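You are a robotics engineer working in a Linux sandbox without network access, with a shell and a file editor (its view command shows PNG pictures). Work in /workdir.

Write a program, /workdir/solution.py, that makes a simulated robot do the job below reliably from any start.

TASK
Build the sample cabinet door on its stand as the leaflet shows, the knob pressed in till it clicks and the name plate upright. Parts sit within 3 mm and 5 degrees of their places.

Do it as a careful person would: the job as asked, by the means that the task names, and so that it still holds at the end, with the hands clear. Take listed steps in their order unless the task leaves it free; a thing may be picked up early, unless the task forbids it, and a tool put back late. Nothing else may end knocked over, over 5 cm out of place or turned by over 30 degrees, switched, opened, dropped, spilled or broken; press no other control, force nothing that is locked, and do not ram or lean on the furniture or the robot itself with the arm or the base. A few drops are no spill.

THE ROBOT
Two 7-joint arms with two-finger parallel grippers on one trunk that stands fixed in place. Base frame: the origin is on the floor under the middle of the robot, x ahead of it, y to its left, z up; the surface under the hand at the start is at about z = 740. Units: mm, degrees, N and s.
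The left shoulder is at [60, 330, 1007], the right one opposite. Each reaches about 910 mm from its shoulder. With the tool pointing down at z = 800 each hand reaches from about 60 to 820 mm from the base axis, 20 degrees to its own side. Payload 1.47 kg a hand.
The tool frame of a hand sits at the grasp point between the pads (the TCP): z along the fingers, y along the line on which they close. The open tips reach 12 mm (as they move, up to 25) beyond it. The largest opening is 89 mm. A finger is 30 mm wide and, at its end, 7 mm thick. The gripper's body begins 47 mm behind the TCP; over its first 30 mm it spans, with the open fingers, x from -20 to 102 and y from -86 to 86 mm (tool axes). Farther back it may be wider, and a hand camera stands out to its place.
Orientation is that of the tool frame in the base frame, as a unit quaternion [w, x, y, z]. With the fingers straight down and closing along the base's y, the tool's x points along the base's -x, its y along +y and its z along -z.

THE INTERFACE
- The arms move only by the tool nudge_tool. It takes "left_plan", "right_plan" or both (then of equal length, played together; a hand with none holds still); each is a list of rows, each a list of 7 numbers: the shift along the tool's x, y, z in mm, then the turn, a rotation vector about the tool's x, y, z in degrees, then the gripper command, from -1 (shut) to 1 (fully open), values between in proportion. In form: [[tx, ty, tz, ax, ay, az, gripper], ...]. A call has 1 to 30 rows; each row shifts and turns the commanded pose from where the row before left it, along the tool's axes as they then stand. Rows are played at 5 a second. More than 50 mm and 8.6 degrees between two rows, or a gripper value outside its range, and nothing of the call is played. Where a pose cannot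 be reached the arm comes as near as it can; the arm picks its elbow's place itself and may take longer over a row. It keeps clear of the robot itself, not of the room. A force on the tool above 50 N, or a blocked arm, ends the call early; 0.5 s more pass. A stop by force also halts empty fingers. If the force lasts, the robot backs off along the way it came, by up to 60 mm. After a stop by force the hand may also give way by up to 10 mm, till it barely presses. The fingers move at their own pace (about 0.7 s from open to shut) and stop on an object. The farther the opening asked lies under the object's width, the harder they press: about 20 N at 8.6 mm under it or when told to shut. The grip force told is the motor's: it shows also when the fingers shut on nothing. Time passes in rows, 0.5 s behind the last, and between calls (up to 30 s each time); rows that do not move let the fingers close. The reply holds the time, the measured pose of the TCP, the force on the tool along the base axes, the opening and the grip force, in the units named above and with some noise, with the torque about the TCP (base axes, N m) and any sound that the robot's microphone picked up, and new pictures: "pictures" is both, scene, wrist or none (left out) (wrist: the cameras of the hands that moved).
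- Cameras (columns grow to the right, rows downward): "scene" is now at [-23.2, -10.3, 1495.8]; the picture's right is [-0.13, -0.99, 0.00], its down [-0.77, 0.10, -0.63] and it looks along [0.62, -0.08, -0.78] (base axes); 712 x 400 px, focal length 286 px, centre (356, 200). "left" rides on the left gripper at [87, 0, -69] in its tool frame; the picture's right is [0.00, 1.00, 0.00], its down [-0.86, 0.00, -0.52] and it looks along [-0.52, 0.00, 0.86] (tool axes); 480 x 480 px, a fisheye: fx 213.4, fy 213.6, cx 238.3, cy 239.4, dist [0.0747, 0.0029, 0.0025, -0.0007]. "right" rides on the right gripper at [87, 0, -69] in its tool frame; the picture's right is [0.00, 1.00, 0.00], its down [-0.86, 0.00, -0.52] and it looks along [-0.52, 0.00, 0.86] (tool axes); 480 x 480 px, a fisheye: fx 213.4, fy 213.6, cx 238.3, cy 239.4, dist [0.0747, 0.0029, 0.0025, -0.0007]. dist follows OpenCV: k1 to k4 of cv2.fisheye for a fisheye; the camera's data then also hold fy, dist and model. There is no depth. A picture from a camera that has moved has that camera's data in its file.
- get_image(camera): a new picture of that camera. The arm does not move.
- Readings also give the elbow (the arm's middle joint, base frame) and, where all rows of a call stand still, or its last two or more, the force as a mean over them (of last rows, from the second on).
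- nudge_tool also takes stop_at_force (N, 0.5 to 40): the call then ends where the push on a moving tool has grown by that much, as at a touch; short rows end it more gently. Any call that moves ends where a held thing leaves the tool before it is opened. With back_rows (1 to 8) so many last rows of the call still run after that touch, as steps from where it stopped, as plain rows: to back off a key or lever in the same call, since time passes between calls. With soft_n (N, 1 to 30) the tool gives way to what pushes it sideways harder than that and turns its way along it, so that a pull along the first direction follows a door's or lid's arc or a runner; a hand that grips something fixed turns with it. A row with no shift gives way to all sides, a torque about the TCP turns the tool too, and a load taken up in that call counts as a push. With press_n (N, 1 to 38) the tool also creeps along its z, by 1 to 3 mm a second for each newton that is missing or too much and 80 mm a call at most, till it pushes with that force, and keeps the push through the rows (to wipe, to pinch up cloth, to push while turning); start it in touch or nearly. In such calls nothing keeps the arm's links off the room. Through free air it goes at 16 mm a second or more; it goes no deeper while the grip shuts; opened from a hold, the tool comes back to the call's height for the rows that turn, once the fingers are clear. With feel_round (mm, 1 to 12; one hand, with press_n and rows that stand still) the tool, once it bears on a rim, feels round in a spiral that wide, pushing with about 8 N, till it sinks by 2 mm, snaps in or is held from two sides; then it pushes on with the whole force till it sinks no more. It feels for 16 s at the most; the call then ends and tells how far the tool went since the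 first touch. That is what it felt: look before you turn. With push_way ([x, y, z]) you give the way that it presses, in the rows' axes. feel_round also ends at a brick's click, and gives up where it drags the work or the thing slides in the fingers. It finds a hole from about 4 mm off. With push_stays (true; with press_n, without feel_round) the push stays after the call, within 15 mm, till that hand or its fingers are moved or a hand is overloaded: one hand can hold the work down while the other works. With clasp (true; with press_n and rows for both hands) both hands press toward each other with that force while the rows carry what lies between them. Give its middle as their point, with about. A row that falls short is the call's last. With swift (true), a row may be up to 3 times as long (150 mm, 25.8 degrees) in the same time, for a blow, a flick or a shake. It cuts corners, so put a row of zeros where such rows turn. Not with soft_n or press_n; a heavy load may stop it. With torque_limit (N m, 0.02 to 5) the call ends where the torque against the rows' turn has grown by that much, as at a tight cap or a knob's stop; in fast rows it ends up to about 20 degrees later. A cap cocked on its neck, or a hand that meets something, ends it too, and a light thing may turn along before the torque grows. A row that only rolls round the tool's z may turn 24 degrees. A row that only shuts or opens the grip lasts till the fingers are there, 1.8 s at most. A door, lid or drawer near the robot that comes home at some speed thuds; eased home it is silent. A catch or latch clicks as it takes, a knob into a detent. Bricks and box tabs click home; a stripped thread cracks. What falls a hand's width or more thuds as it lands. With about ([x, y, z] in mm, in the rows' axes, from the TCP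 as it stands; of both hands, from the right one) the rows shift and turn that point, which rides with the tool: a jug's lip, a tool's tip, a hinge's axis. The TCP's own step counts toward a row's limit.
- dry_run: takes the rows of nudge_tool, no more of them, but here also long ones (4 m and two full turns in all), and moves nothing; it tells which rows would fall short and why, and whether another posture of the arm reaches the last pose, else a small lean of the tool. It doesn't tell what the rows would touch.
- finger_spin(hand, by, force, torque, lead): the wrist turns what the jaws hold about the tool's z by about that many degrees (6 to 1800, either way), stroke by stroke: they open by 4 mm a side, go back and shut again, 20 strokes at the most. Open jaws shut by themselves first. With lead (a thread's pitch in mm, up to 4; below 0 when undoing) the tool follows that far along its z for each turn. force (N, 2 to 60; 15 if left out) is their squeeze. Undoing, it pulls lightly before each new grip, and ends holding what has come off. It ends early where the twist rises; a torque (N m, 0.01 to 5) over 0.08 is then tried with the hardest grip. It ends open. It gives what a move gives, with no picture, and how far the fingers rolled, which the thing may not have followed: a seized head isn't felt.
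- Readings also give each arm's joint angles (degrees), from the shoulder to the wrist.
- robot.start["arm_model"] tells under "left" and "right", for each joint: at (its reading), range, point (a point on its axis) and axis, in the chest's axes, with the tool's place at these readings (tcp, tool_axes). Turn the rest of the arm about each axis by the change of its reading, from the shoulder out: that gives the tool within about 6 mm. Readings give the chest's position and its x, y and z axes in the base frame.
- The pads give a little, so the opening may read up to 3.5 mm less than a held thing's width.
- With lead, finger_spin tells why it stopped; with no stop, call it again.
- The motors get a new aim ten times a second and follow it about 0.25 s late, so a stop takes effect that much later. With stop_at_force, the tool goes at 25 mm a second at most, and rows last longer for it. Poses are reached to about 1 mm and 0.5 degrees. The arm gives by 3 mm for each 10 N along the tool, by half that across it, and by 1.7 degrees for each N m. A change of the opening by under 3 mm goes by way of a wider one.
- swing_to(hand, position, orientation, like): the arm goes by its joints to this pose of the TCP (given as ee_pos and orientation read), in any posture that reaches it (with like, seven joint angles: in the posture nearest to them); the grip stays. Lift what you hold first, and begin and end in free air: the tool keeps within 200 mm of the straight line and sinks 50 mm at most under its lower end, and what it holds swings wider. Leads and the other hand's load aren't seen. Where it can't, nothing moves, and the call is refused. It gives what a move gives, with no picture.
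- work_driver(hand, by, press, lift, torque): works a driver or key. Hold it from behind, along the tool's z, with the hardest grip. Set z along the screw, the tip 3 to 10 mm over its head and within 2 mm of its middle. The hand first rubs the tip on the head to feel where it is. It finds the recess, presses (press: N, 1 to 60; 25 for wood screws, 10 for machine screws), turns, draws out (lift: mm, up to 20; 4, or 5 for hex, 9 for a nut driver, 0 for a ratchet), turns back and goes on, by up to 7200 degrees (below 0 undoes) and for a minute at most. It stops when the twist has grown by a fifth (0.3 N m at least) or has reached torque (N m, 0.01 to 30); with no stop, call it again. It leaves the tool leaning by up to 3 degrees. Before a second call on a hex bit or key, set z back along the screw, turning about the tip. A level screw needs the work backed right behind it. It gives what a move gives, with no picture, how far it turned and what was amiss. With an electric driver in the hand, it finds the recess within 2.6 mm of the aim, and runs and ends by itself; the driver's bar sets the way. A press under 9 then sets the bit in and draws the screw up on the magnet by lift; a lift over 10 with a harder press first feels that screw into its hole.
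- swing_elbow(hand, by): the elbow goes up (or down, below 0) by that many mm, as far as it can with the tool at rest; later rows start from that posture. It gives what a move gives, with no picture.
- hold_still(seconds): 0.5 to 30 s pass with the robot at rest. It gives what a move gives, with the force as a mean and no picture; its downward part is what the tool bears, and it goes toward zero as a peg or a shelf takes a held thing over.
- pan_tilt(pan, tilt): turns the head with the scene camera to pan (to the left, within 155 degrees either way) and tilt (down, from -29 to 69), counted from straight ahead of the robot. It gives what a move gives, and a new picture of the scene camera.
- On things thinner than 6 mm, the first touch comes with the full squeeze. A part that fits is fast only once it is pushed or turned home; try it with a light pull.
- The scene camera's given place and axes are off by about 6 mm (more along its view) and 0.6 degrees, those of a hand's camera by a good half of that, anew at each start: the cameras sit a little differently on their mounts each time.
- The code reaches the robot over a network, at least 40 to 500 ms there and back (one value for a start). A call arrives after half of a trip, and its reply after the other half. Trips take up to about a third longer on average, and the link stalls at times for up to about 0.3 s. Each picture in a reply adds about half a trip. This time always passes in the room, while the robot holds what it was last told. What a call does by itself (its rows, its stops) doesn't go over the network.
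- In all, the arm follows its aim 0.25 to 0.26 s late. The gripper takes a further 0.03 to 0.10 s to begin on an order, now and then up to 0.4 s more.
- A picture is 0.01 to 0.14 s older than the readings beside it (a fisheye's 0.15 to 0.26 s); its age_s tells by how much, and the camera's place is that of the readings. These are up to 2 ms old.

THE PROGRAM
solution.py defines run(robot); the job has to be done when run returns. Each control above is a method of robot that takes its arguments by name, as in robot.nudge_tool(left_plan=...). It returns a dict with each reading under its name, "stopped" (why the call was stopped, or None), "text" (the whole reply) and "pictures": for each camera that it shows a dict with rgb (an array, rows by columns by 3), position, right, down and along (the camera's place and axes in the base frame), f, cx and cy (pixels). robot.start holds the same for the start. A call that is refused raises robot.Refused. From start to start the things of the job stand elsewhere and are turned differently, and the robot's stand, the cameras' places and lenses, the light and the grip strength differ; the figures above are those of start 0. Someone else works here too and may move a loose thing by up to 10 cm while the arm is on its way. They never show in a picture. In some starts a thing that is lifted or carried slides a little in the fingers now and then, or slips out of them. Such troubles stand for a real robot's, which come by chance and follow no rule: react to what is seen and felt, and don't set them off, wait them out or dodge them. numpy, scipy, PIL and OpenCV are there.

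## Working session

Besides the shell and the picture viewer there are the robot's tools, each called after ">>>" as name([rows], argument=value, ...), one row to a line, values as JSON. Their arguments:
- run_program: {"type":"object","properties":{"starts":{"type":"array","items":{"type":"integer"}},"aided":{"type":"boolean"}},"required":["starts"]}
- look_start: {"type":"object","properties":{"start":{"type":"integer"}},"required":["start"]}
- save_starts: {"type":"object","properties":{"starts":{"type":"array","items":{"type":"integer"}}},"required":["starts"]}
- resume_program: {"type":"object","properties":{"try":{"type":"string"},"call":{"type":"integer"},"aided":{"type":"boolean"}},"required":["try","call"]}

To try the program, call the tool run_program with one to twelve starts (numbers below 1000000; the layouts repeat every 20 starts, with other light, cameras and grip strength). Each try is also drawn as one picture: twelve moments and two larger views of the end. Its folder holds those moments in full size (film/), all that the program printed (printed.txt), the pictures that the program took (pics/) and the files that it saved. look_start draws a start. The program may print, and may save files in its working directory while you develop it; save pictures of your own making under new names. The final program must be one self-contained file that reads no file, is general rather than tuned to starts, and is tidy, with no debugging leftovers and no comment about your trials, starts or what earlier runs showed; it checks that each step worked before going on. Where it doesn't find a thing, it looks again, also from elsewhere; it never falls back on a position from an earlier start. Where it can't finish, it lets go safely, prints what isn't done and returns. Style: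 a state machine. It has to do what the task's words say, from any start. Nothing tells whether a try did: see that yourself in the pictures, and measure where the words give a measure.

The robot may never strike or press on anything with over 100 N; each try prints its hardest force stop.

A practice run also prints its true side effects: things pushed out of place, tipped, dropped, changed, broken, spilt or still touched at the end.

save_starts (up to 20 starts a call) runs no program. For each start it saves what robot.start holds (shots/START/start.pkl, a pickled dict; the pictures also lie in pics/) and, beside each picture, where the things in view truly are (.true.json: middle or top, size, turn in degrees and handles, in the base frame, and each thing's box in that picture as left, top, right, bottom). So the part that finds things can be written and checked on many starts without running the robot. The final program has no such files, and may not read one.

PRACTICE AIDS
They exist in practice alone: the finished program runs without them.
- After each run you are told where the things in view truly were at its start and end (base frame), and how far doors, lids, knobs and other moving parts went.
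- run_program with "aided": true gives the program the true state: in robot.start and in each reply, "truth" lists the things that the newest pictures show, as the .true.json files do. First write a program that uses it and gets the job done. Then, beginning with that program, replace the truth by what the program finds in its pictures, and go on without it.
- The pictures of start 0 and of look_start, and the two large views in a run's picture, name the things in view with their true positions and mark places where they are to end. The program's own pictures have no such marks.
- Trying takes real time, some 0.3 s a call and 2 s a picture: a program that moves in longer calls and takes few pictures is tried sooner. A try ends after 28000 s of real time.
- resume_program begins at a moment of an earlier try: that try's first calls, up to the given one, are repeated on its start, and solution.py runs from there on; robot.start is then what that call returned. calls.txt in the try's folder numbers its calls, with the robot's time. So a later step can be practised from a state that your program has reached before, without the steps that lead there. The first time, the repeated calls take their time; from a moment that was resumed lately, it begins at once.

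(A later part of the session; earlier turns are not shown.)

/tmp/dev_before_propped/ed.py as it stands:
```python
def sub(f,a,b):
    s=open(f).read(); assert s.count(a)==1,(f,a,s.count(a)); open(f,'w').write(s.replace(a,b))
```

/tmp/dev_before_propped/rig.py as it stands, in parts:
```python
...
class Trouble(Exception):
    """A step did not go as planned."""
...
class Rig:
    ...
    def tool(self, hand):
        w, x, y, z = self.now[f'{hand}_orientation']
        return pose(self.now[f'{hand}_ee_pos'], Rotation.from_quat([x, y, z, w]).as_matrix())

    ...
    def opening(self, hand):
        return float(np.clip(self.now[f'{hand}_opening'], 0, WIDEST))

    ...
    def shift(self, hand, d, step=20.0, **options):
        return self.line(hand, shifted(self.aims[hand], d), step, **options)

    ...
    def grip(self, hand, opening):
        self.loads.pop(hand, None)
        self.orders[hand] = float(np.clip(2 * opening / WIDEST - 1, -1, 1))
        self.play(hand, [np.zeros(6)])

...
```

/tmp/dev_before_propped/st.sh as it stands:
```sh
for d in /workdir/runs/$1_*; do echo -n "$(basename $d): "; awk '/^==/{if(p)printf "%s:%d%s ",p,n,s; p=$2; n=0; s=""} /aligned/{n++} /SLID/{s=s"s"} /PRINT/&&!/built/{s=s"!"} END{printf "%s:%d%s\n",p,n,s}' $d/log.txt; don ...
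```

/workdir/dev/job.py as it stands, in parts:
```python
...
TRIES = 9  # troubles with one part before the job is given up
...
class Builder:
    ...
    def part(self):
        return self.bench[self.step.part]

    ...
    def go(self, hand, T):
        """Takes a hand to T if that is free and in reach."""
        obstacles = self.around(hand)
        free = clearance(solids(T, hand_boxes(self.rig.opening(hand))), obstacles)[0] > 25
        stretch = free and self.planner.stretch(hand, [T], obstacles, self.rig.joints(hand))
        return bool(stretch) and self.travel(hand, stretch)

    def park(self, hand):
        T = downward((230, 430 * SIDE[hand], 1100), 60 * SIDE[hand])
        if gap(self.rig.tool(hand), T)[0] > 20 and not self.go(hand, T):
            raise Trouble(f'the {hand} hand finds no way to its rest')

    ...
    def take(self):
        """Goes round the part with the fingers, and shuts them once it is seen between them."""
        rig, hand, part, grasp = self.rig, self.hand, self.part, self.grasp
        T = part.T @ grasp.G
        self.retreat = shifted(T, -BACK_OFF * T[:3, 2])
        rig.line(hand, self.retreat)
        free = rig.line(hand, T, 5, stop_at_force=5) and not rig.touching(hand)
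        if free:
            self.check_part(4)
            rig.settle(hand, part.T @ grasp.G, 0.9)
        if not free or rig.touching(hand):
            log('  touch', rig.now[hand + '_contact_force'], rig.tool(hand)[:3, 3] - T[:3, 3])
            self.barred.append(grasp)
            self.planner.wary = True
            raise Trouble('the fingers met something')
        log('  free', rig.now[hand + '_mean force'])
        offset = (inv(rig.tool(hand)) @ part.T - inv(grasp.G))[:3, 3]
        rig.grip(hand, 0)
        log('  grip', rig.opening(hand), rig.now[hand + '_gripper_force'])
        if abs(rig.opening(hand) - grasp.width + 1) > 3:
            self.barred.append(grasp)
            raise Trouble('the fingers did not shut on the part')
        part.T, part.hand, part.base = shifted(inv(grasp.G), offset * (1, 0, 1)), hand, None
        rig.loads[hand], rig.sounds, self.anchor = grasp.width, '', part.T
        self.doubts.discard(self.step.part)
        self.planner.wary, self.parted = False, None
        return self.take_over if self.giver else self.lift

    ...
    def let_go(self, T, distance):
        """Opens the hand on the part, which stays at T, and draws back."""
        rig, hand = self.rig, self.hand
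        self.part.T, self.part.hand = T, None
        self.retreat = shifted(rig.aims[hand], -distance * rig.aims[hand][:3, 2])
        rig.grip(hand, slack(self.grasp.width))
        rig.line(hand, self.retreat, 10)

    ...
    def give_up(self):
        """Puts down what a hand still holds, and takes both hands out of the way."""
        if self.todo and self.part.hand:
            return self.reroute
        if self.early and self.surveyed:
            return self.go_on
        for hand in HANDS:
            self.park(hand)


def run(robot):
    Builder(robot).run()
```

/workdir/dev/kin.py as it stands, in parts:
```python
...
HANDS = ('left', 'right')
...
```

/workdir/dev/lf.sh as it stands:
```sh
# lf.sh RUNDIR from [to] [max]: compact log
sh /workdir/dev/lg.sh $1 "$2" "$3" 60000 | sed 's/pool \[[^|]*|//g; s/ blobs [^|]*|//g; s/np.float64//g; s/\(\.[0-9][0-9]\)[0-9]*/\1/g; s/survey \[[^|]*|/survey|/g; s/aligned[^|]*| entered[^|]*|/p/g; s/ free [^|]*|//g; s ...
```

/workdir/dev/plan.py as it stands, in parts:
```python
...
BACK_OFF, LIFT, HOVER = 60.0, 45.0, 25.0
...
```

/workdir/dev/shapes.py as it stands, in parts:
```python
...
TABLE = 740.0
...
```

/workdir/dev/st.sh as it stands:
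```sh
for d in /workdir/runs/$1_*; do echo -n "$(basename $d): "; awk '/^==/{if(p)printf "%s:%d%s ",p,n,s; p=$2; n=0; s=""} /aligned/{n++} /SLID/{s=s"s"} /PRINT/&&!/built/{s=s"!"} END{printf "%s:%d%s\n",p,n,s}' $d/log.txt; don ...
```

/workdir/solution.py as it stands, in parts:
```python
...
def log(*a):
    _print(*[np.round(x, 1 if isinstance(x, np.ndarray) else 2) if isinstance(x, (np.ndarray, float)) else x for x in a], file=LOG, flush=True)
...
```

>>> run_program(starts=[41,42,44,46], aided=true)

```text
start 41: the program ran to its end; ended at 1336 s after 691 calls; force stops 0; side effects: none; picture: runs/037_start41/film.png
truly, at the start (base frame, mm): sample stand middle [348.0, 147.0, 756.0], turned -98.0 degrees; plain stile middle [595.0, 36.0, 854.0], turned -102.0 degrees; drilled stile middle [556.0, 111.0, 854.0], turned -102.0 degrees; door rail middle [300.0, -314.0, 759.0], turned 0.0 degrees; door rail middle [390.0, -75.0, 759.0], turned -92.0 degrees; door panel middle [578.0, -307.0, 814.0], turned -108.0 degrees; crown moulding middle [295.0, -149.0, 751.0], turned -95.0 degrees; name plate middle [507.0, -284.0, 773.0], turned -108.0 degrees; square knob middle [512.0, -92.0, 758.0], turned 103.0 degrees; panel holder middle [545.0, -296.0, 754.0], turned -108.0 degrees; stile holder middle [545.0, 80.0, 755.0], turned -102.0 degrees; slate strip middle [476.0, 237.0, 746.0], turned -87.0 degrees; amber strip middle [526.0, 237.0, 746.0], turned -94.0 degrees; leaflet middle [799.0, -151.0, 873.0], turned -87.0 degrees; wick cup middle [516.0, -486.0, 769.0], turned -90.0 degrees; pearl strip middle [576.0, 237.0, 746.0], turned -88.0 degrees
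truly, at the end (base frame, mm): sample stand middle [348.0, 147.0, 756.0], turned -98.0 degrees; plain stile middle [368.0, 221.0, 856.0], turned -98.0 degrees; drilled stile middle [347.0, 70.0, 856.0], turned -98.0 degrees; door rail middle [358.0, 145.0, 791.0], turned -98.0 degrees; door rail middle [357.0, 146.0, 943.0], turned -97.0 degrees; door panel middle [358.0, 147.0, 867.0], turned -98.0 degrees; crown moulding middle [358.0, 146.0, 964.0], turned -98.0 degrees; name plate middle [458.0, -216.0, 742.0], turned -27.0 degrees; square knob middle [330.0, 68.0, 917.0], turned -96.0 degrees; wick cup middle [516.0, -486.0, 769.0], turned -90.0 degrees; black strip middle [491.0, 377.0, 746.0], turned -88.0 degrees
name plate: the right hand lost its load
name plate: no grasp serves
name plate: no grasp serves
name plate: no grasp serves
name plate: no grasp serves
name plate: no grasp serves
name plate: no grasp serves
name plate: no grasp serves
name plate: no grasp serves
Not done: name plate

start 42: the program ran to its end; ended at 1284 s after 670 calls; force stops 0; side effects: none; picture: runs/037_start42/film.png
truly, at the start (base frame, mm): sample stand middle [498.0, -82.0, 756.0], turned -91.0 degrees; plain stile middle [578.0, 124.0, 854.0], turned -96.0 degrees; drilled stile middle [532.0, 195.0, 854.0], turned -96.0 degrees; door rail middle [362.0, -290.0, 759.0], turned -84.0 degrees; door rail middle [351.0, -45.0, 759.0], turned -75.0 degrees; door panel middle [524.0, -297.0, 814.0], turned -84.0 degrees; crown moulding middle [276.0, -142.0, 751.0], turned -92.0 degrees; name plate middle [450.0, -305.0, 773.0], turned -84.0 degrees; square knob middle [397.0, 183.0, 758.0], turned 136.0 degrees; panel holder middle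 [489.0, -300.0, 754.0], turned -84.0 degrees; stile holder middle [523.0, 163.0, 755.0], turned -96.0 degrees; slate strip middle [476.0, 287.0, 746.0], turned -87.0 degrees; wick cup middle [516.0, -436.0, 769.0], turned -90.0 degrees; leaflet middle [794.0, -131.0, 873.0], turned -95.0 degrees; amber strip middle [526.0, 287.0, 746.0], turned -94.0 degrees; basil pot middle [621.0, -436.0, 791.0], turned -90.0 degrees
truly, at the end (base frame, mm): sample stand middle [498.0, -82.0, 756.0], turned -91.0 degrees; plain stile middle [509.0, -6.0, 856.0], turned -91.0 degrees; drilled stile middle [506.0, -158.0, 856.0], turned -92.0 degrees; door rail middle [508.0, -81.0, 791.0], turned -91.0 degrees; door rail middle [508.0, -81.0, 943.0], turned -91.0 degrees; door panel middle [508.0, -82.0, 867.0], turned -91.0 degrees; crown moulding middle [508.0, -82.0, 964.0], turned -91.0 degrees; name plate middle [413.0, -146.0, 758.0], turned -91.0 degrees; square knob middle [489.0, -162.0, 917.0], turned 88.0 degrees; wick cup middle [516.0, -436.0, 769.0], turned -90.0 degrees; black strip middle [491.0, 427.0, 746.0], turned -88.0 degrees; wick cup middle [516.0, -518.0, 769.0], turned -90.0 degrees
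name plate: the right hand lost its load
name plate: no grasp serves
name plate: no grasp serves
name plate: no grasp serves
name plate: no grasp serves
name plate: no grasp serves
name plate: no grasp serves
name plate: no grasp serves
name plate: no grasp serves
Not done: name plate

start 44: the program ran to its end; ended at 1195 s after 562 calls; force stops 1, the hardest at 50 N; side effects: none; picture: runs/037_start44/film.png
truly, at the start (base frame, mm): sample stand middle [531.0, -161.0, 756.0], turned -91.0 degrees; plain stile middle [625.0, 30.0, 854.0], turned -85.0 degrees; drilled stile middle [567.0, 91.0, 854.0], turned -85.0 degrees; door rail middle [420.0, 72.0, 759.0], turned 99.0 degrees; door rail middle [409.0, -130.0, 759.0], turned -95.0 degrees; door panel middle [527.0, -399.0, 814.0], turned -92.0 degrees; crown moulding middle [336.0, -300.0, 751.0], turned -89.0 degrees; name plate middle [452.0, -396.0, 773.0], turned -92.0 degrees; square knob middle [428.0, -262.0, 758.0], turned -160.0 degrees; stile holder middle [565.0, 58.0, 755.0], turned -85.0 degrees; panel holder middle [492.0, -397.0, 754.0], turned -92.0 degrees; slate strip middle [526.0, 187.0, 746.0], turned -87.0 degrees; amber strip middle [576.0, 187.0, 746.0], turned -94.0 degrees; pearl strip middle [626.0, 187.0, 746.0], turned -88.0 degrees; wick cup middle [566.0, -536.0, 769.0], turned -90.0 degrees
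truly, at the end (base frame, mm): sample stand middle [531.0, -161.0, 756.0], turned -91.0 degrees; plain stile middle [543.0, -85.0, 856.0], turned -91.0 degrees; drilled stile middle [540.0, -237.0, 856.0], turned -91.0 degrees; door rail middle [542.0, -161.0, 791.0], turned 89.0 degrees; door rail middle [541.0, -161.0, 943.0], turned -91.0 degrees; door panel middle [541.0, -162.0, 867.0], turned -91.0 degrees; crown moulding middle [542.0, -161.0, 965.0], turned -91.0 degrees; name plate middle [489.0, -161.0, 775.0], turned -91.0 degrees; square knob middle [523.0, -242.0, 917.0], turned 89.0 degrees; panel holder middle [492.0, -398.0, 754.0], turned -92.0 degrees
name plate: the right hand lost its load
name plate: the fingers did not shut on the part
The door is built.

start 46: the program ran to its end; ended at 1349 s after 666 calls; force stops 0; side effects: none; picture: runs/037_start46/film.png
truly, at the start (base frame, mm): 
truly, at the end (base frame, mm): sample stand middle [531.0, -37.0, 756.0], turned -94.0 degrees; plain stile middle [546.0, 39.0, 856.0], turned -94.0 degrees; drilled stile middle [535.0, -113.0, 856.0], turned -94.0 degrees; door rail middle [541.0, -38.0, 791.0], turned 86.0 degrees; door rail middle [541.0, -37.0, 943.0], turned -94.0 degrees; door panel middle [541.0, -38.0, 867.0], turned -94.0 degrees; crown moulding middle [541.0, -38.0, 965.0], turned -94.0 degrees; name plate middle [540.0, -357.0, 759.0], turned -116.0 degrees; square knob middle [517.0, -117.0, 917.0], turned -106.0 degrees
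knob: the part is not seen in its seat
name plate: the right hand lost its load
name plate: no grasp serves
name plate: no grasp serves
name plate: no grasp serves
name plate: no grasp serves
name plate: no grasp serves
name plate: no grasp serves
name plate: no grasp serves
name plate: no grasp serves
Not done: name plate
```

```bash
cd /workdir/dev; sh st.sh 037; cat lg.sh; sh lf.sh 037_start44 'DROP' '' 3000; echo; sh lf.sh 037_start46 '== knob' 'DROP' 3000
```

```text
037_start41: plain:1s drilled:13 lower:1s panel:1 upper:1 crown:1s knob:2 name:0!!!!!!!!!!
037_start42: plain:1 drilled:2 lower:1 panel:1 upper:1 crown:2 knob:3 name:0!!!!!!!!!!
037_start44: plain:1 drilled:1 lower:1s panel:1s upper:1 crown:1ss knob:1 name:0s! name:0! name:1s
037_start46: plain:1 drilled:5 lower:1 panel:1 upper:1s crown:1 knob:1! name:0!!!!!!!!!!
# lg.sh RUNDIR 'from regex' 'to regex' [max]
awk -v a="$2" -v b="$3" '$0~a{on=1} on&&b!=""&&$0~b{exit} on' /workdir/runs/$1/log.txt | sed 's/^ *#\([0-9]*\) .*/#\1/; s/  */ /g; s/\[ /[/g' | tr '\n' '|' | cut -c1-${4:-3000}; echo
DROP name plate [390.6 -255.7 943.8] 36.58|PRINT name plate: the right hand lost its load|#80-#85|  leaning ((0.83), (128.56)) ((0.83), (129.15))| marks [-27. 41.6 41.6 -27. ]|survey|#86-#89| marks [75.6 -44.8 -44.8 75.6]|== name plate right 70 25.53 lean [0.3 55. ] 0 0 fence 2 t 948.1|#90| seen 0.86 0.21 0.8 116.09|#91| seen 0.33 0.4 0.85 120.09| ! nudge_tool 996.8 {'stopped': 'ol passed its limit at 50 N (the readings are from after the stop); the commanded pose is now the measured one', 'stops so far': '1, the hardest at 50 N'}| grip 16.8 5.0|PRINT name plate: the fingers did not shut on the part| ! nudge_tool 998.4 {'stops so far': '1, the hardest at 50 N'}| ! nudge_tool 1001.8 {'stops so far': '1, the hardest at 50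 N'}| ! nudge_tool 1003.3 {'stops so far': '1, the hardest at 50 N'}| !swing| !swing| !swing| ! hold_still 1011.7 {'stops so far': '1, the hardest at 50 N'}|#92| !swing| ! hold_still 1017.1 {'stops so far': '1, the hardest at 50 N'}|#93|== name plate right 70 28.59 lean [0.3 55. ] 0 0 fence 2 t 1017.1| ! nudge_tool 1048.5 {'stops so far': '1, the hardest at 50 N'}| !swing| ! hold_still 1052.0 {'stops so far': '1, the hardest at 50 N'}|#94| seen 0.39 0.44 0.82 110.27| ! nudge_tool 1053.7 {'stops so far': '1, the hardest at 50 N'}| ! nudge_tool 1056.9 {'stops so far': '1, the hardest at 50 N'}| ! hold_still 1058.2 {'stops so far': '1, the hardest at 50 N'}| ! hold_still 1059.5 {'stops so far': '1, the hardest at 50 N'}|#95| seen 0.63 0.11 0.89 114.71| ! nudge_tool 1061.3 {'stops so far': '1, the hardest at 50 N'}| ! nudge_tool 1062.3 {'stops so far': '1, the hardest at 50 N'}| ! nudge_tool 1063.3 {'stops so far': '1, the hardest at 50 N'}| ! hold_still 1064.6 {'stops so far': '1, the hardest at 50 N'}| ! nudge_tool 1066.5 {'stops so far': '1, the hardest at 50 N'}| grip 69.9 28.3| ! nudge_tool 1069.3 {'stops so far': '1, the hardest at 50 N'}| ! hold_still 1070.6 {'stops so far': '1, the hardest at 50 N'}|#96| ! hold_still 1072.4 {'stops so far': '1, the hardest at 50 N'}|#97| held [-0.3 -0.7 -0.1] [0.4 0.2 0.3] 0.97 85.76 85.76 | !swing| !swing| ! hold_still 1081.8 {'stops so far': '1, the hardest at 50 N'}|#98| ! hold_still 1083.6 {'stops so far': '1, the hardest at 50 N'}|#99| held [0.5 -0.2 1. ] [-0.2 -0. -0. ] 0.72 86.27 86.27 | ! nudge_tool 1087.5 {'stops so far': '1, the hardest at 50 N'}| ! nudge_tool 1088.5 {'stops so far': '1, the hardest at 50 N'}| ! nudge_tool 1089.5 {'stops so far': '1, the hardest at 50 N'}| ! nudge_tool 1090.5 {'stops so far': '1, the hardest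 at 50 N'}| ! nudge_tool 1091.7 {'stops so far': '1, the hardest at 50 N'}| !swing| !swing| !swing| ! hold_still 1100.1 {'stops so far': '1, the hardest at 50 N'}|#100| seen 0.6 0.15 0.82 72.99| ! nudge_tool 1102.8 {'stops so far': '1, the hardest at 50 N'}| ! nudge_tool 1106.0 {'stops so far': '1, the hardest at 50 N'}| ! hold_still 1107.3 {'stops so far': '1, the hardest at 50 N'}| ! hold_still 1108.6 {'stops so far': '1, the hardest at 50 N'}|#101| seen 1.88 0.2


== knob right 26 9.24 lean [30. 60.] 0.0 10 fence 2 t 750.4|#72| seen 0.09 0.16 0.57 42.31|#73| seen 1.24 0.29 0.65 57.92| grip 25.8 28.1|#74| held [-0.1 0. -0.1] 0.72 [22, 14, 21]|#75| held [0.2 0. 0.2] 0.56 [17, 18, 17]| door [-0. -1.9] -0.08 0.68 513.46|#76| held [0. 0. 0.] 0.84 [25, 10, 25]| door [-0.2 -1.1] 0.09 0.73 509.69| aligned [1.4 -13.1 -0.4] [1.2, -0.6, -0.7]| pushed [0.6 -1.4 0.3] [-1.5, -1.1, 0.9]| pushed [0.2 -0.9 0.4] [-2.5, 0.1, 0.7]| ! nudge_tool 829.4 {'heard': 'snap'}| pushed [-0.1 8.4 1.2] [-2.3, -0.8, 4.1]|#77| sits 4.52 0.11 0.91 42.98|PRINT knob: the part is not seen in its seat|#78-#79| sits 0.84 0.47 0.66 77.52|== name plate right 70 6.65 lean [20. 20.] 0.0 22 fence 2 t 853.1|#80| seen 0.2 0.27 0.84 199.98|#81| seen 0.22 0.71 0.68 173.17| grip 69.9 27.8|#82-#83| held [0. 0. -0.2] [-0.3 -0. 0.1] 0.9 89.12 89.12 |
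```

View /workdir/runs/037_start41/film.png

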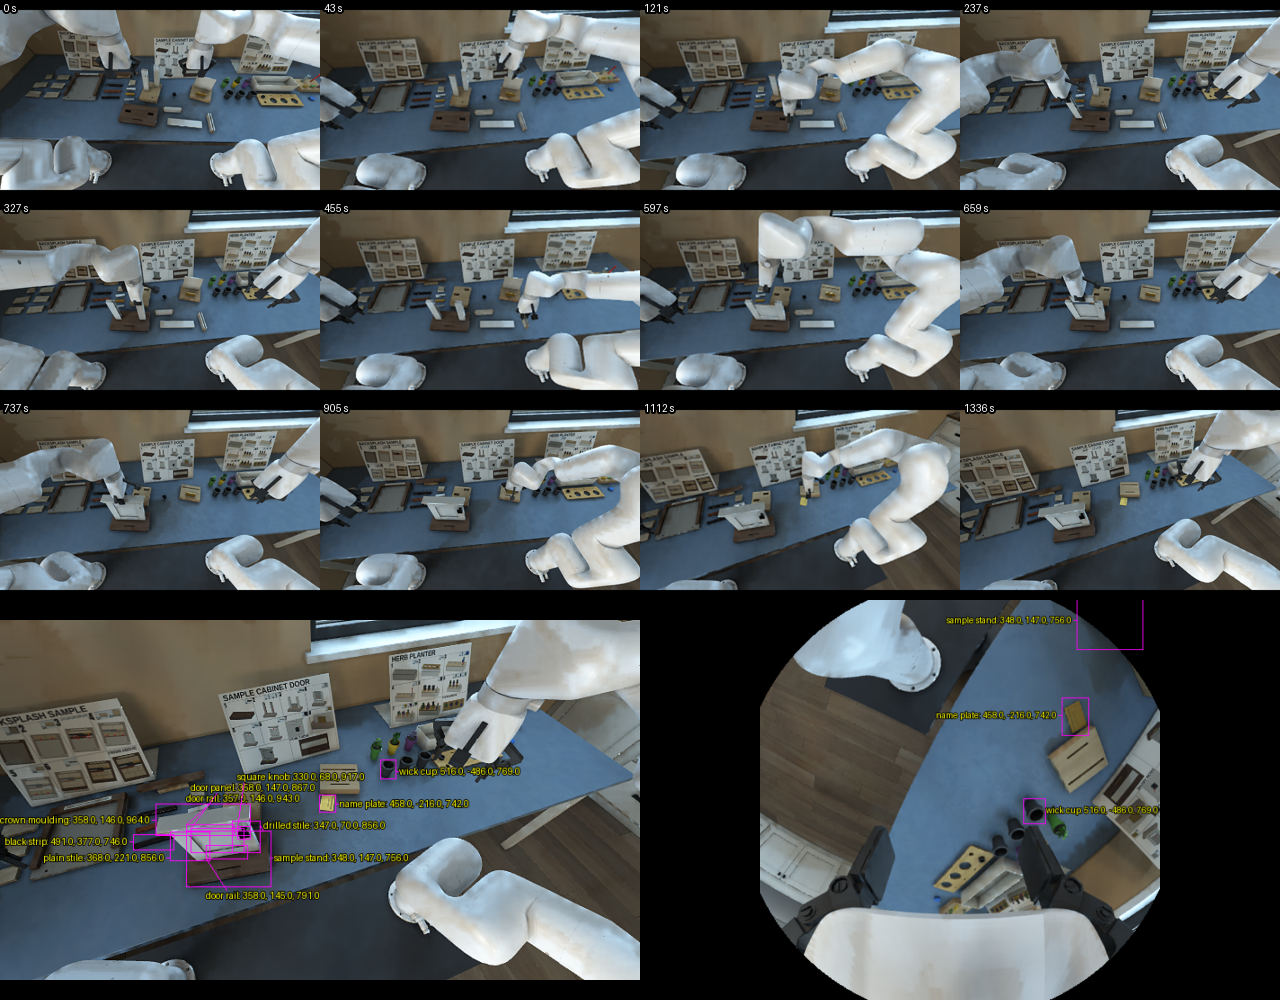

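```bash
cd /workdir/runs; grep -H "PRINT" 019*/log.txt 02[03468]*/log.txt 030*/log.txt | grep -v "is built" | sed 's/\/log.txt:PRINT//' ; ls -d 019* 02[03468]* 030* 037* | wc -l; grep -c SLID 02[3468]*/log.txt 030*/log.txt | tr '\n' ' ' | sed 's/\/log.txt//g'
```

```text
019_start3 panel: the part does not go in
019_start3 knob: the part does not go in
019_start3 knob: the part does not go in
019_start3 knob: the part does not go in
019_start3 knob: the part does not go in
019_start3 knob: the part does not go in
019_start3 knob: the part does not go in
019_start3 knob: the part does not go in
019_start3 knob: the part does not go in
019_start3 Not done: knob, name plate
020_start12 knob: no grasp serves
020_start12 knob: no grasp serves
020_start12 knob: no grasp serves
020_start12 knob: no grasp serves
020_start12 Not done: knob, name plate
020_start23 drilled stile: the part does not go in
020_start5 name plate: swing_to was refused: it found no way there; nothing moved
020_start5 name plate: swing_to was refused: it found no way there; nothing moved
020_start5 name plate: swing_to was refused: it found no way there; nothing moved
020_start5 name plate: swing_to was refused: it found no way there; nothing moved
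020_start5 Not done: name plate
023_start20 lower rail: the right hand lost its load
023_start32 knob: the part is not where it was
023_start32 knob: the part is not where it seemed to be
023_start32 knob: the part is not where it seemed to be
023_start32 knob: the part is not where it was
023_start32 knob: the part is not where it was
023_start32 knob: the part is not where it was
023_start32 knob: the part is not where it was
023_start32 knob: the part is not where it was
023_start32 knob: the part is not where it was
023_start32 Not done: knob, name plate
023_start34 knob: the part is not where it was
023_start34 knob: the part is not where it was
023_start34 knob: the part is not where it was
023_start34 knob: the part is not where it was
023_start34 knob: the part is not where it was
023_start34 knob: the part does not go in
023_start34 knob: the part does not go in
023_start34 knob: the part does not go in
023_start34 Not done: knob, name plate
024_start21 lower rail: the stand or a holder is not to be seen
024_start32 name plate: the part does not go in
024_start32 name plate: the part does not go in
024_start32 name plate: the part does not go in
024_start32 name plate: the part does not go in
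024_start32 name plate: the part does not go in
024_start32 name plate: the part does not go in
024_start34 upper rail: the left hand lost its load
024_start34 upper rail: the left arm was stopped on its way
024_start34 crown: the right hand lost its load
024_start35 crown: the part has been moved
026_start27 lower rail: the stand or a holder is not to be seen
026_start27 crown: the part has been moved
026_start28 knob: the part does not go in
026_start28 knob: the part does not go in
026_start28 knob: the part does not go in
026_start28 knob: the part does not go in
026_start28 knob: the part does not go in
026_start29 lower rail: the stand or a holder is not to be seen
028_start31 knob: the part does not go in
028_start38 lower rail: the fingers met something
028_start38 lower rail: the fingers met something
028_start38 lower rail: the fingers met something
028_start38 lower rail: the fingers met something
028_start38 lower rail: the part sticks in its joint
028_start38 lower rail: the part sticks in its joint
028_start38 lower rail: the part sticks in its joint
028_start38 lower rail: the part sticks in its joint
028_start38 lower rail: the part sticks in its joint
028_start38 Not done: lower rail, panel, upper rail, crown, knob, name plate
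028_start39 knob: the fingers met something
028_start39 knob: the fingers met something
028_start39 knob: the fingers met something
028_start39 knob: the part is not seen in its seat
030_start54 knob: the left hand lost its load
030_start55 plain stile: the part does not go in
030_start55 plain stile: the part does not go in
030_start55 plain stile: the part does not go in
030_start55 plain stile: the part does not go in
030_start55 plain stile: the part does not go in
030_start55 plain stile: the part does not go in
030_start58 crown: the part does not go in
030_start59 knob: the fingers met something
38
023_start20:4 023_start26:2 023_start32:1 023_start34:7 024_start21:0 024_start32:2 024_start34:1 024_start35:3 026_start27:1 026_start28:4 026_start29:2 026_start30:1 026_start33:0 026_start36:3 028_start22:2 028_start24:1 028_start25:3 028_start31:0 028_start37:4 028_start38:0 028_start39:1 028_start43:2 030_start40:0 030_start45:2 030_start51:0 030_start52:1 030_start54:2 030_start55:4 030_start58:0 030_start59:2 
```

```bash
cd /workdir/dev; mkdir -p old/v037; cp head.py geo.py shapes.py kin.py plan.py vision.py find.py rig.py job.py old/v037/; python3 - <<'E'
from ed import sub
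sub('job.py','''        rig.grip(hand, 0)
        log('  grip', rig.opening(hand), rig.now[hand + '_gripper_force'])
        if abs(rig.opening(hand) - grasp.width + 1) > 3:
            self.barred.append(grasp)
            raise Trouble('the fingers did not shut on the part')
''','''        for opening in (grasp.width - 12, 0):  # fingers that shut on nothing grow longer and could meet the table
            rig.grip(hand, opening)
            log('  grip', rig.opening(hand), rig.now[hand + '_gripper_force'])
            if abs(rig.opening(hand) - grasp.width + 1) > 3:
                self.barred.append(grasp)
                raise Trouble('the fingers did not shut on the part')
''')
sub('job.py','''        if self.todo and self.part.hand:
            return self.reroute
        if self.early and self.surveyed:
            return self.go_on
        for hand in HANDS:
            self.park(hand)
''','''        if self.todo and self.part.hand:
            return self.reroute if self.troubles < TRIES + 4 else self.set_down
        if self.early and self.surveyed:
            return self.go_on
        for hand in HANDS:
            self.park(hand)

    def set_down(self):
        """Lowers a part that cannot be carried anywhere till it rests on something, and lets go."""
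        rig, hand = self.rig, self.hand
        rig.shift(hand, (TABLE - rig.tool(hand)[2, 3]) * Z, 4, stop_at_force=3)
        self.let_go(rig.tool(hand) @ self.part.T, BACK_OFF)
        return self.give_up
''')
E
sh mk.sh final; awk 'length>120{print FILENAME":"FNR": "length}' ../solution.py | wc -l;  awk 'length>125{print FNR": "length": "$0}' ../solution.py; wc ../solution.py
```

```text
37
276: 126:              [Handle(vec(x, 0, z), Y, 19, 3, abs(x) / 15 + 4 * (z != 19)) for x in (0, -20, 20, -38, 38) for z in (19, 7, 31)]
282: 133:               [Handle(vec(x, 0, 18), Y, 45, beyond, abs(x) / 20 + cost) for x in (0, -35, 35) for beyond, cost in ((11, 0), (3, 3))],
291: 130:              + [Handle(33 * Z + out * np.cross(axis, Z), axis, 26, 3, abs(out) / 3) for axis in (X, Y) for out in (-9, -5, 5, 9)],
534: 139:         return np.vstack([FIXTURES, solids(np.eye(4), self.unknown)[0]] + [b.solids({}) for b in self.bench.known(*without) if not b.hand])
624: 126:         rooms = clearance(solids(np.array([pose((*spot, TABLE + 20)) for spot in spots]), centred(1, 1, 0, 1)), others, 130.0)
669: 133:         """The best pose in the air for a body held with both these grasps: its cost, itself as a goal, and both hands' stretches."""
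956: 126:             faces += [np.r_[apply(rest, low + t * (high - low)), colour] for t in np.reshape(np.meshgrid(*shares), (3, -1)).T]
1098: 132:         spun = turns * Rotation.from_rotvec(random.normal(0, spread, (300, 3)) * 12 / np.hypot(*(np.roll(size, k) for k in (1, 2))))
1180: 139:         """Searches for a body's family: near its place if it has one, or round the point where it fell. anyhow: also in unlikely rests."""
1186: 128:             top = TopView(views, *(fell[:2, None] + vec(-300, 300)), *((4, others, 1) if shape.radius > 100 else (2.5, others)))
1353: 137:             free = not self.call('swing_to', hand=hand, position=T[:3, 3].tolist(), orientation=[w, x, y, z], like=q.tolist())['stopped']
1436: 126:         return [Goal(self.stand.T @ step.seat @ turn, self.way, step.travel, step.slide, 0) for turn in self.part.shape.turns]
1510: 127:         ys = np.concatenate([apply(b.T, b.shape.corners)[:, 1] for b in self.bench.known(self.bench['leaflet']) if not b.hand])
1511: 134:         self.planner.unknown = [box(200, 1100, *span, TABLE, TABLE + 105) for span in ((ys.max() + 60, 1200), (-1200, ys.min() - 60))]
1568: 126:         if all(b.T is not None and not b.base and not b.hand for b in (lower, upper)) and lower.T[2, 2] < upper.T[2, 2] - 0.5:
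1834: 129:         """Pushes the knob in till it is heard to click, and brings the door back upright. Failing that, it is gripped afresh."""
 1910 12161 94211 ../solution.py
```

```bash
cd /workdir/dev; for f in head geo shapes kin plan vision find rig job; do awk -v f=$f 'length>120 && $0 !~ /^ *(log|rel)\(/ {print f":"FNR": "$0}' $f.py; done
```

```text
shapes:101:               rim(240, 130, 32) + rim(70.4, 4.4, 32, 0, SLOT) + rim(38, 19, 32, -MORTISE, 10) + rim(38, 19, 32, MORTISE, 10))
shapes:106:              [Handle(vec(x, 0, z), Y, 19, 3, abs(x) / 15 + 4 * (z != 19)) for x in (0, -20, 20, -38, 38) for z in (19, 7, 31)]
shapes:112:               [Handle(vec(x, 0, 18), Y, 45, beyond, abs(x) / 20 + cost) for x in (0, -35, 35) for beyond, cost in ((11, 0), (3, 3))],
shapes:118:              wire(centred(24.8, 24.8, 28.4, 36.6)) + rim(6.4, 6.4, 0.6) + posts(centred(6.4, 6.4, 0.6, 10)) + ring(7.4, 10.8)
shapes:120:              [Handle(z * Z, axis, 26, beyond, cost) for axis in (X, Y) for z, beyond, cost in ((34, 8, 0), (31, 2.5, 2))]
shapes:121:              + [Handle(33 * Z + out * np.cross(axis, Z), axis, 26, 3, abs(out) / 3) for axis in (X, Y) for out in (-9, -5, 5, 9)],
shapes:125: LEAFLET = Shape([PAINT], [box(-212, 212, 0, 12, 0, 300)], [e for e in wire(box(-210, 210, 0, 0, 0, 297)) if e[0] != e[1]],
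kin:24:     one = [box(-15, 15, w, w + 7, t - 38, t), box(-9, 9, w, w + 11.5, t - 38, t - 4), box(-8, 8, w, w + 15, t - 38, t - 12),
plan:49:     return grasp.cost + sum(4 * (hand == grasp.hand and angle < 20) + 3 * (distance < 5) for hand, distance, angle in gaps)
plan:73:         return np.vstack([FIXTURES, solids(np.eye(4), self.unknown)[0]] + [b.solids({}) for b in self.bench.known(*without) if not b.hand])
plan:109:                 options.append((max(0, 10 - room) / 4 + 3 * max(0, 3 - room) + extra + 6 * (low and self.wary), opening))
plan:112:         found = options and self.stretch(grasp.hand, [way_in[-1], T, way_up[-1]], everything, self.chains[grasp.hand].easy)
plan:163:         rooms = clearance(solids(np.array([pose((*spot, TABLE + 20)) for spot in spots]), centred(1, 1, 0, 1)), others, 130.0)
plan:191:                 delivery = lean_cost(goal.T @ grasp.G) < 1.5 and self.place(body, grasp, self.chains[grasp.hand].easy, goal)
plan:196:                                  solids(b.G, hand_boxes(b.width))[0]).min() for a, b in ((first, second), (second, first)))
plan:208:         """The best pose in the air for a body held with both these grasps: its cost, itself as a goal, and both hands' stretches."""
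plan:219:             arm = holding and np.vstack([obstacles, *hands[0], grown(self.chains[first.hand].forward(holding.q)[1][0], 30)])
find:50:             shares = [[float(rest[2, k] > 0)] if i == k else 0.1 + 0.8 * along(high[i] - low[i], 1, 5) for i in range(3)]
find:51:             faces += [np.r_[apply(rest, low + t * (high - low)), colour] for t in np.reshape(np.meshgrid(*shares), (3, -1)).T]
find:68:         """At height z: how plainly an edge runs through each place (by direction, then in any), and each tone's match."""
find:108:         likely = ndimage.maximum_filter(self.mean(faces[near], BINS + 1 + tones[near], i, j).reshape(best.shape), 3).ravel()
find:193:         spun = turns * Rotation.from_rotvec(random.normal(0, spread, (300, 3)) * 12 / np.hypot(*(np.roll(size, k) for k in (1, 2))))
find:205:     """The same for a thing that has fallen near a point and may lean on others. The best fits to its lumps are varied."""
find:278:         """Searches for a body's family: near its place if it has one, or round the point where it fell. anyhow: also in unlikely rests."""
find:284:             top = TopView(views, *(fell[:2, None] + vec(-300, 300)), *((4, others, 1) if shape.radius > 100 else (2.5, others)))
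find:290:         rests = [shifted(shape.resting(R), (height > 8) * height * Z) for R in shape.rests[:None if anyhow else shape.usual]]
find:351:         jobs = [(whole, views, table_moves(whole, 2, 1)), (trial, views, moves(trial.T, (2, 2, 2), (1, 1, 1), trial.middle))]
rig:90:             free = not self.call('swing_to', hand=hand, position=T[:3, 3].tolist(), orientation=[w, x, y, z], like=q.tolist())['stopped']
job:55:         return [Goal(self.stand.T @ step.seat @ turn, self.way, step.travel, step.slide, 0) for turn in self.part.shape.turns]
job:77:         path = self.planner.route(hand, rig.joints(hand), stretch.q, hand_boxes(rig.opening(hand)), load, self.around(hand))
job:82:         stops = [q for a, b in zip(path, path[1:]) for q in np.linspace(a, b, int((np.abs(a - b) / STRIDE).max()) + 2)[1:]]
job:107:                 if self.go(hand, downward((x + shift[0], SIDE[hand] * y + shift[1] - 70, 1050), SIDE[hand] * yaw, lean)):
job:129:         ys = np.concatenate([apply(b.T, b.shape.corners)[:, 1] for b in self.bench.known(self.bench['leaflet']) if not b.hand])
job:130:         self.planner.unknown = [box(200, 1100, *span, TABLE, TABLE + 105) for span in ((ys.max() + 60, 1200), (-1200, ys.min() - 60))]
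job:188:         if all(b.T is not None and not b.base and not b.hand for b in (lower, upper)) and lower.T[2, 2] < upper.T[2, 2] - 0.5:
job:438:         """Feels for the joint with light touches; the plate, which is held stiffly, can also be slid round on its rim."""
job:468:         """Pushes the knob in till it is heard to click, and brings the door back upright. Failing that, it is gripped afresh."""
```

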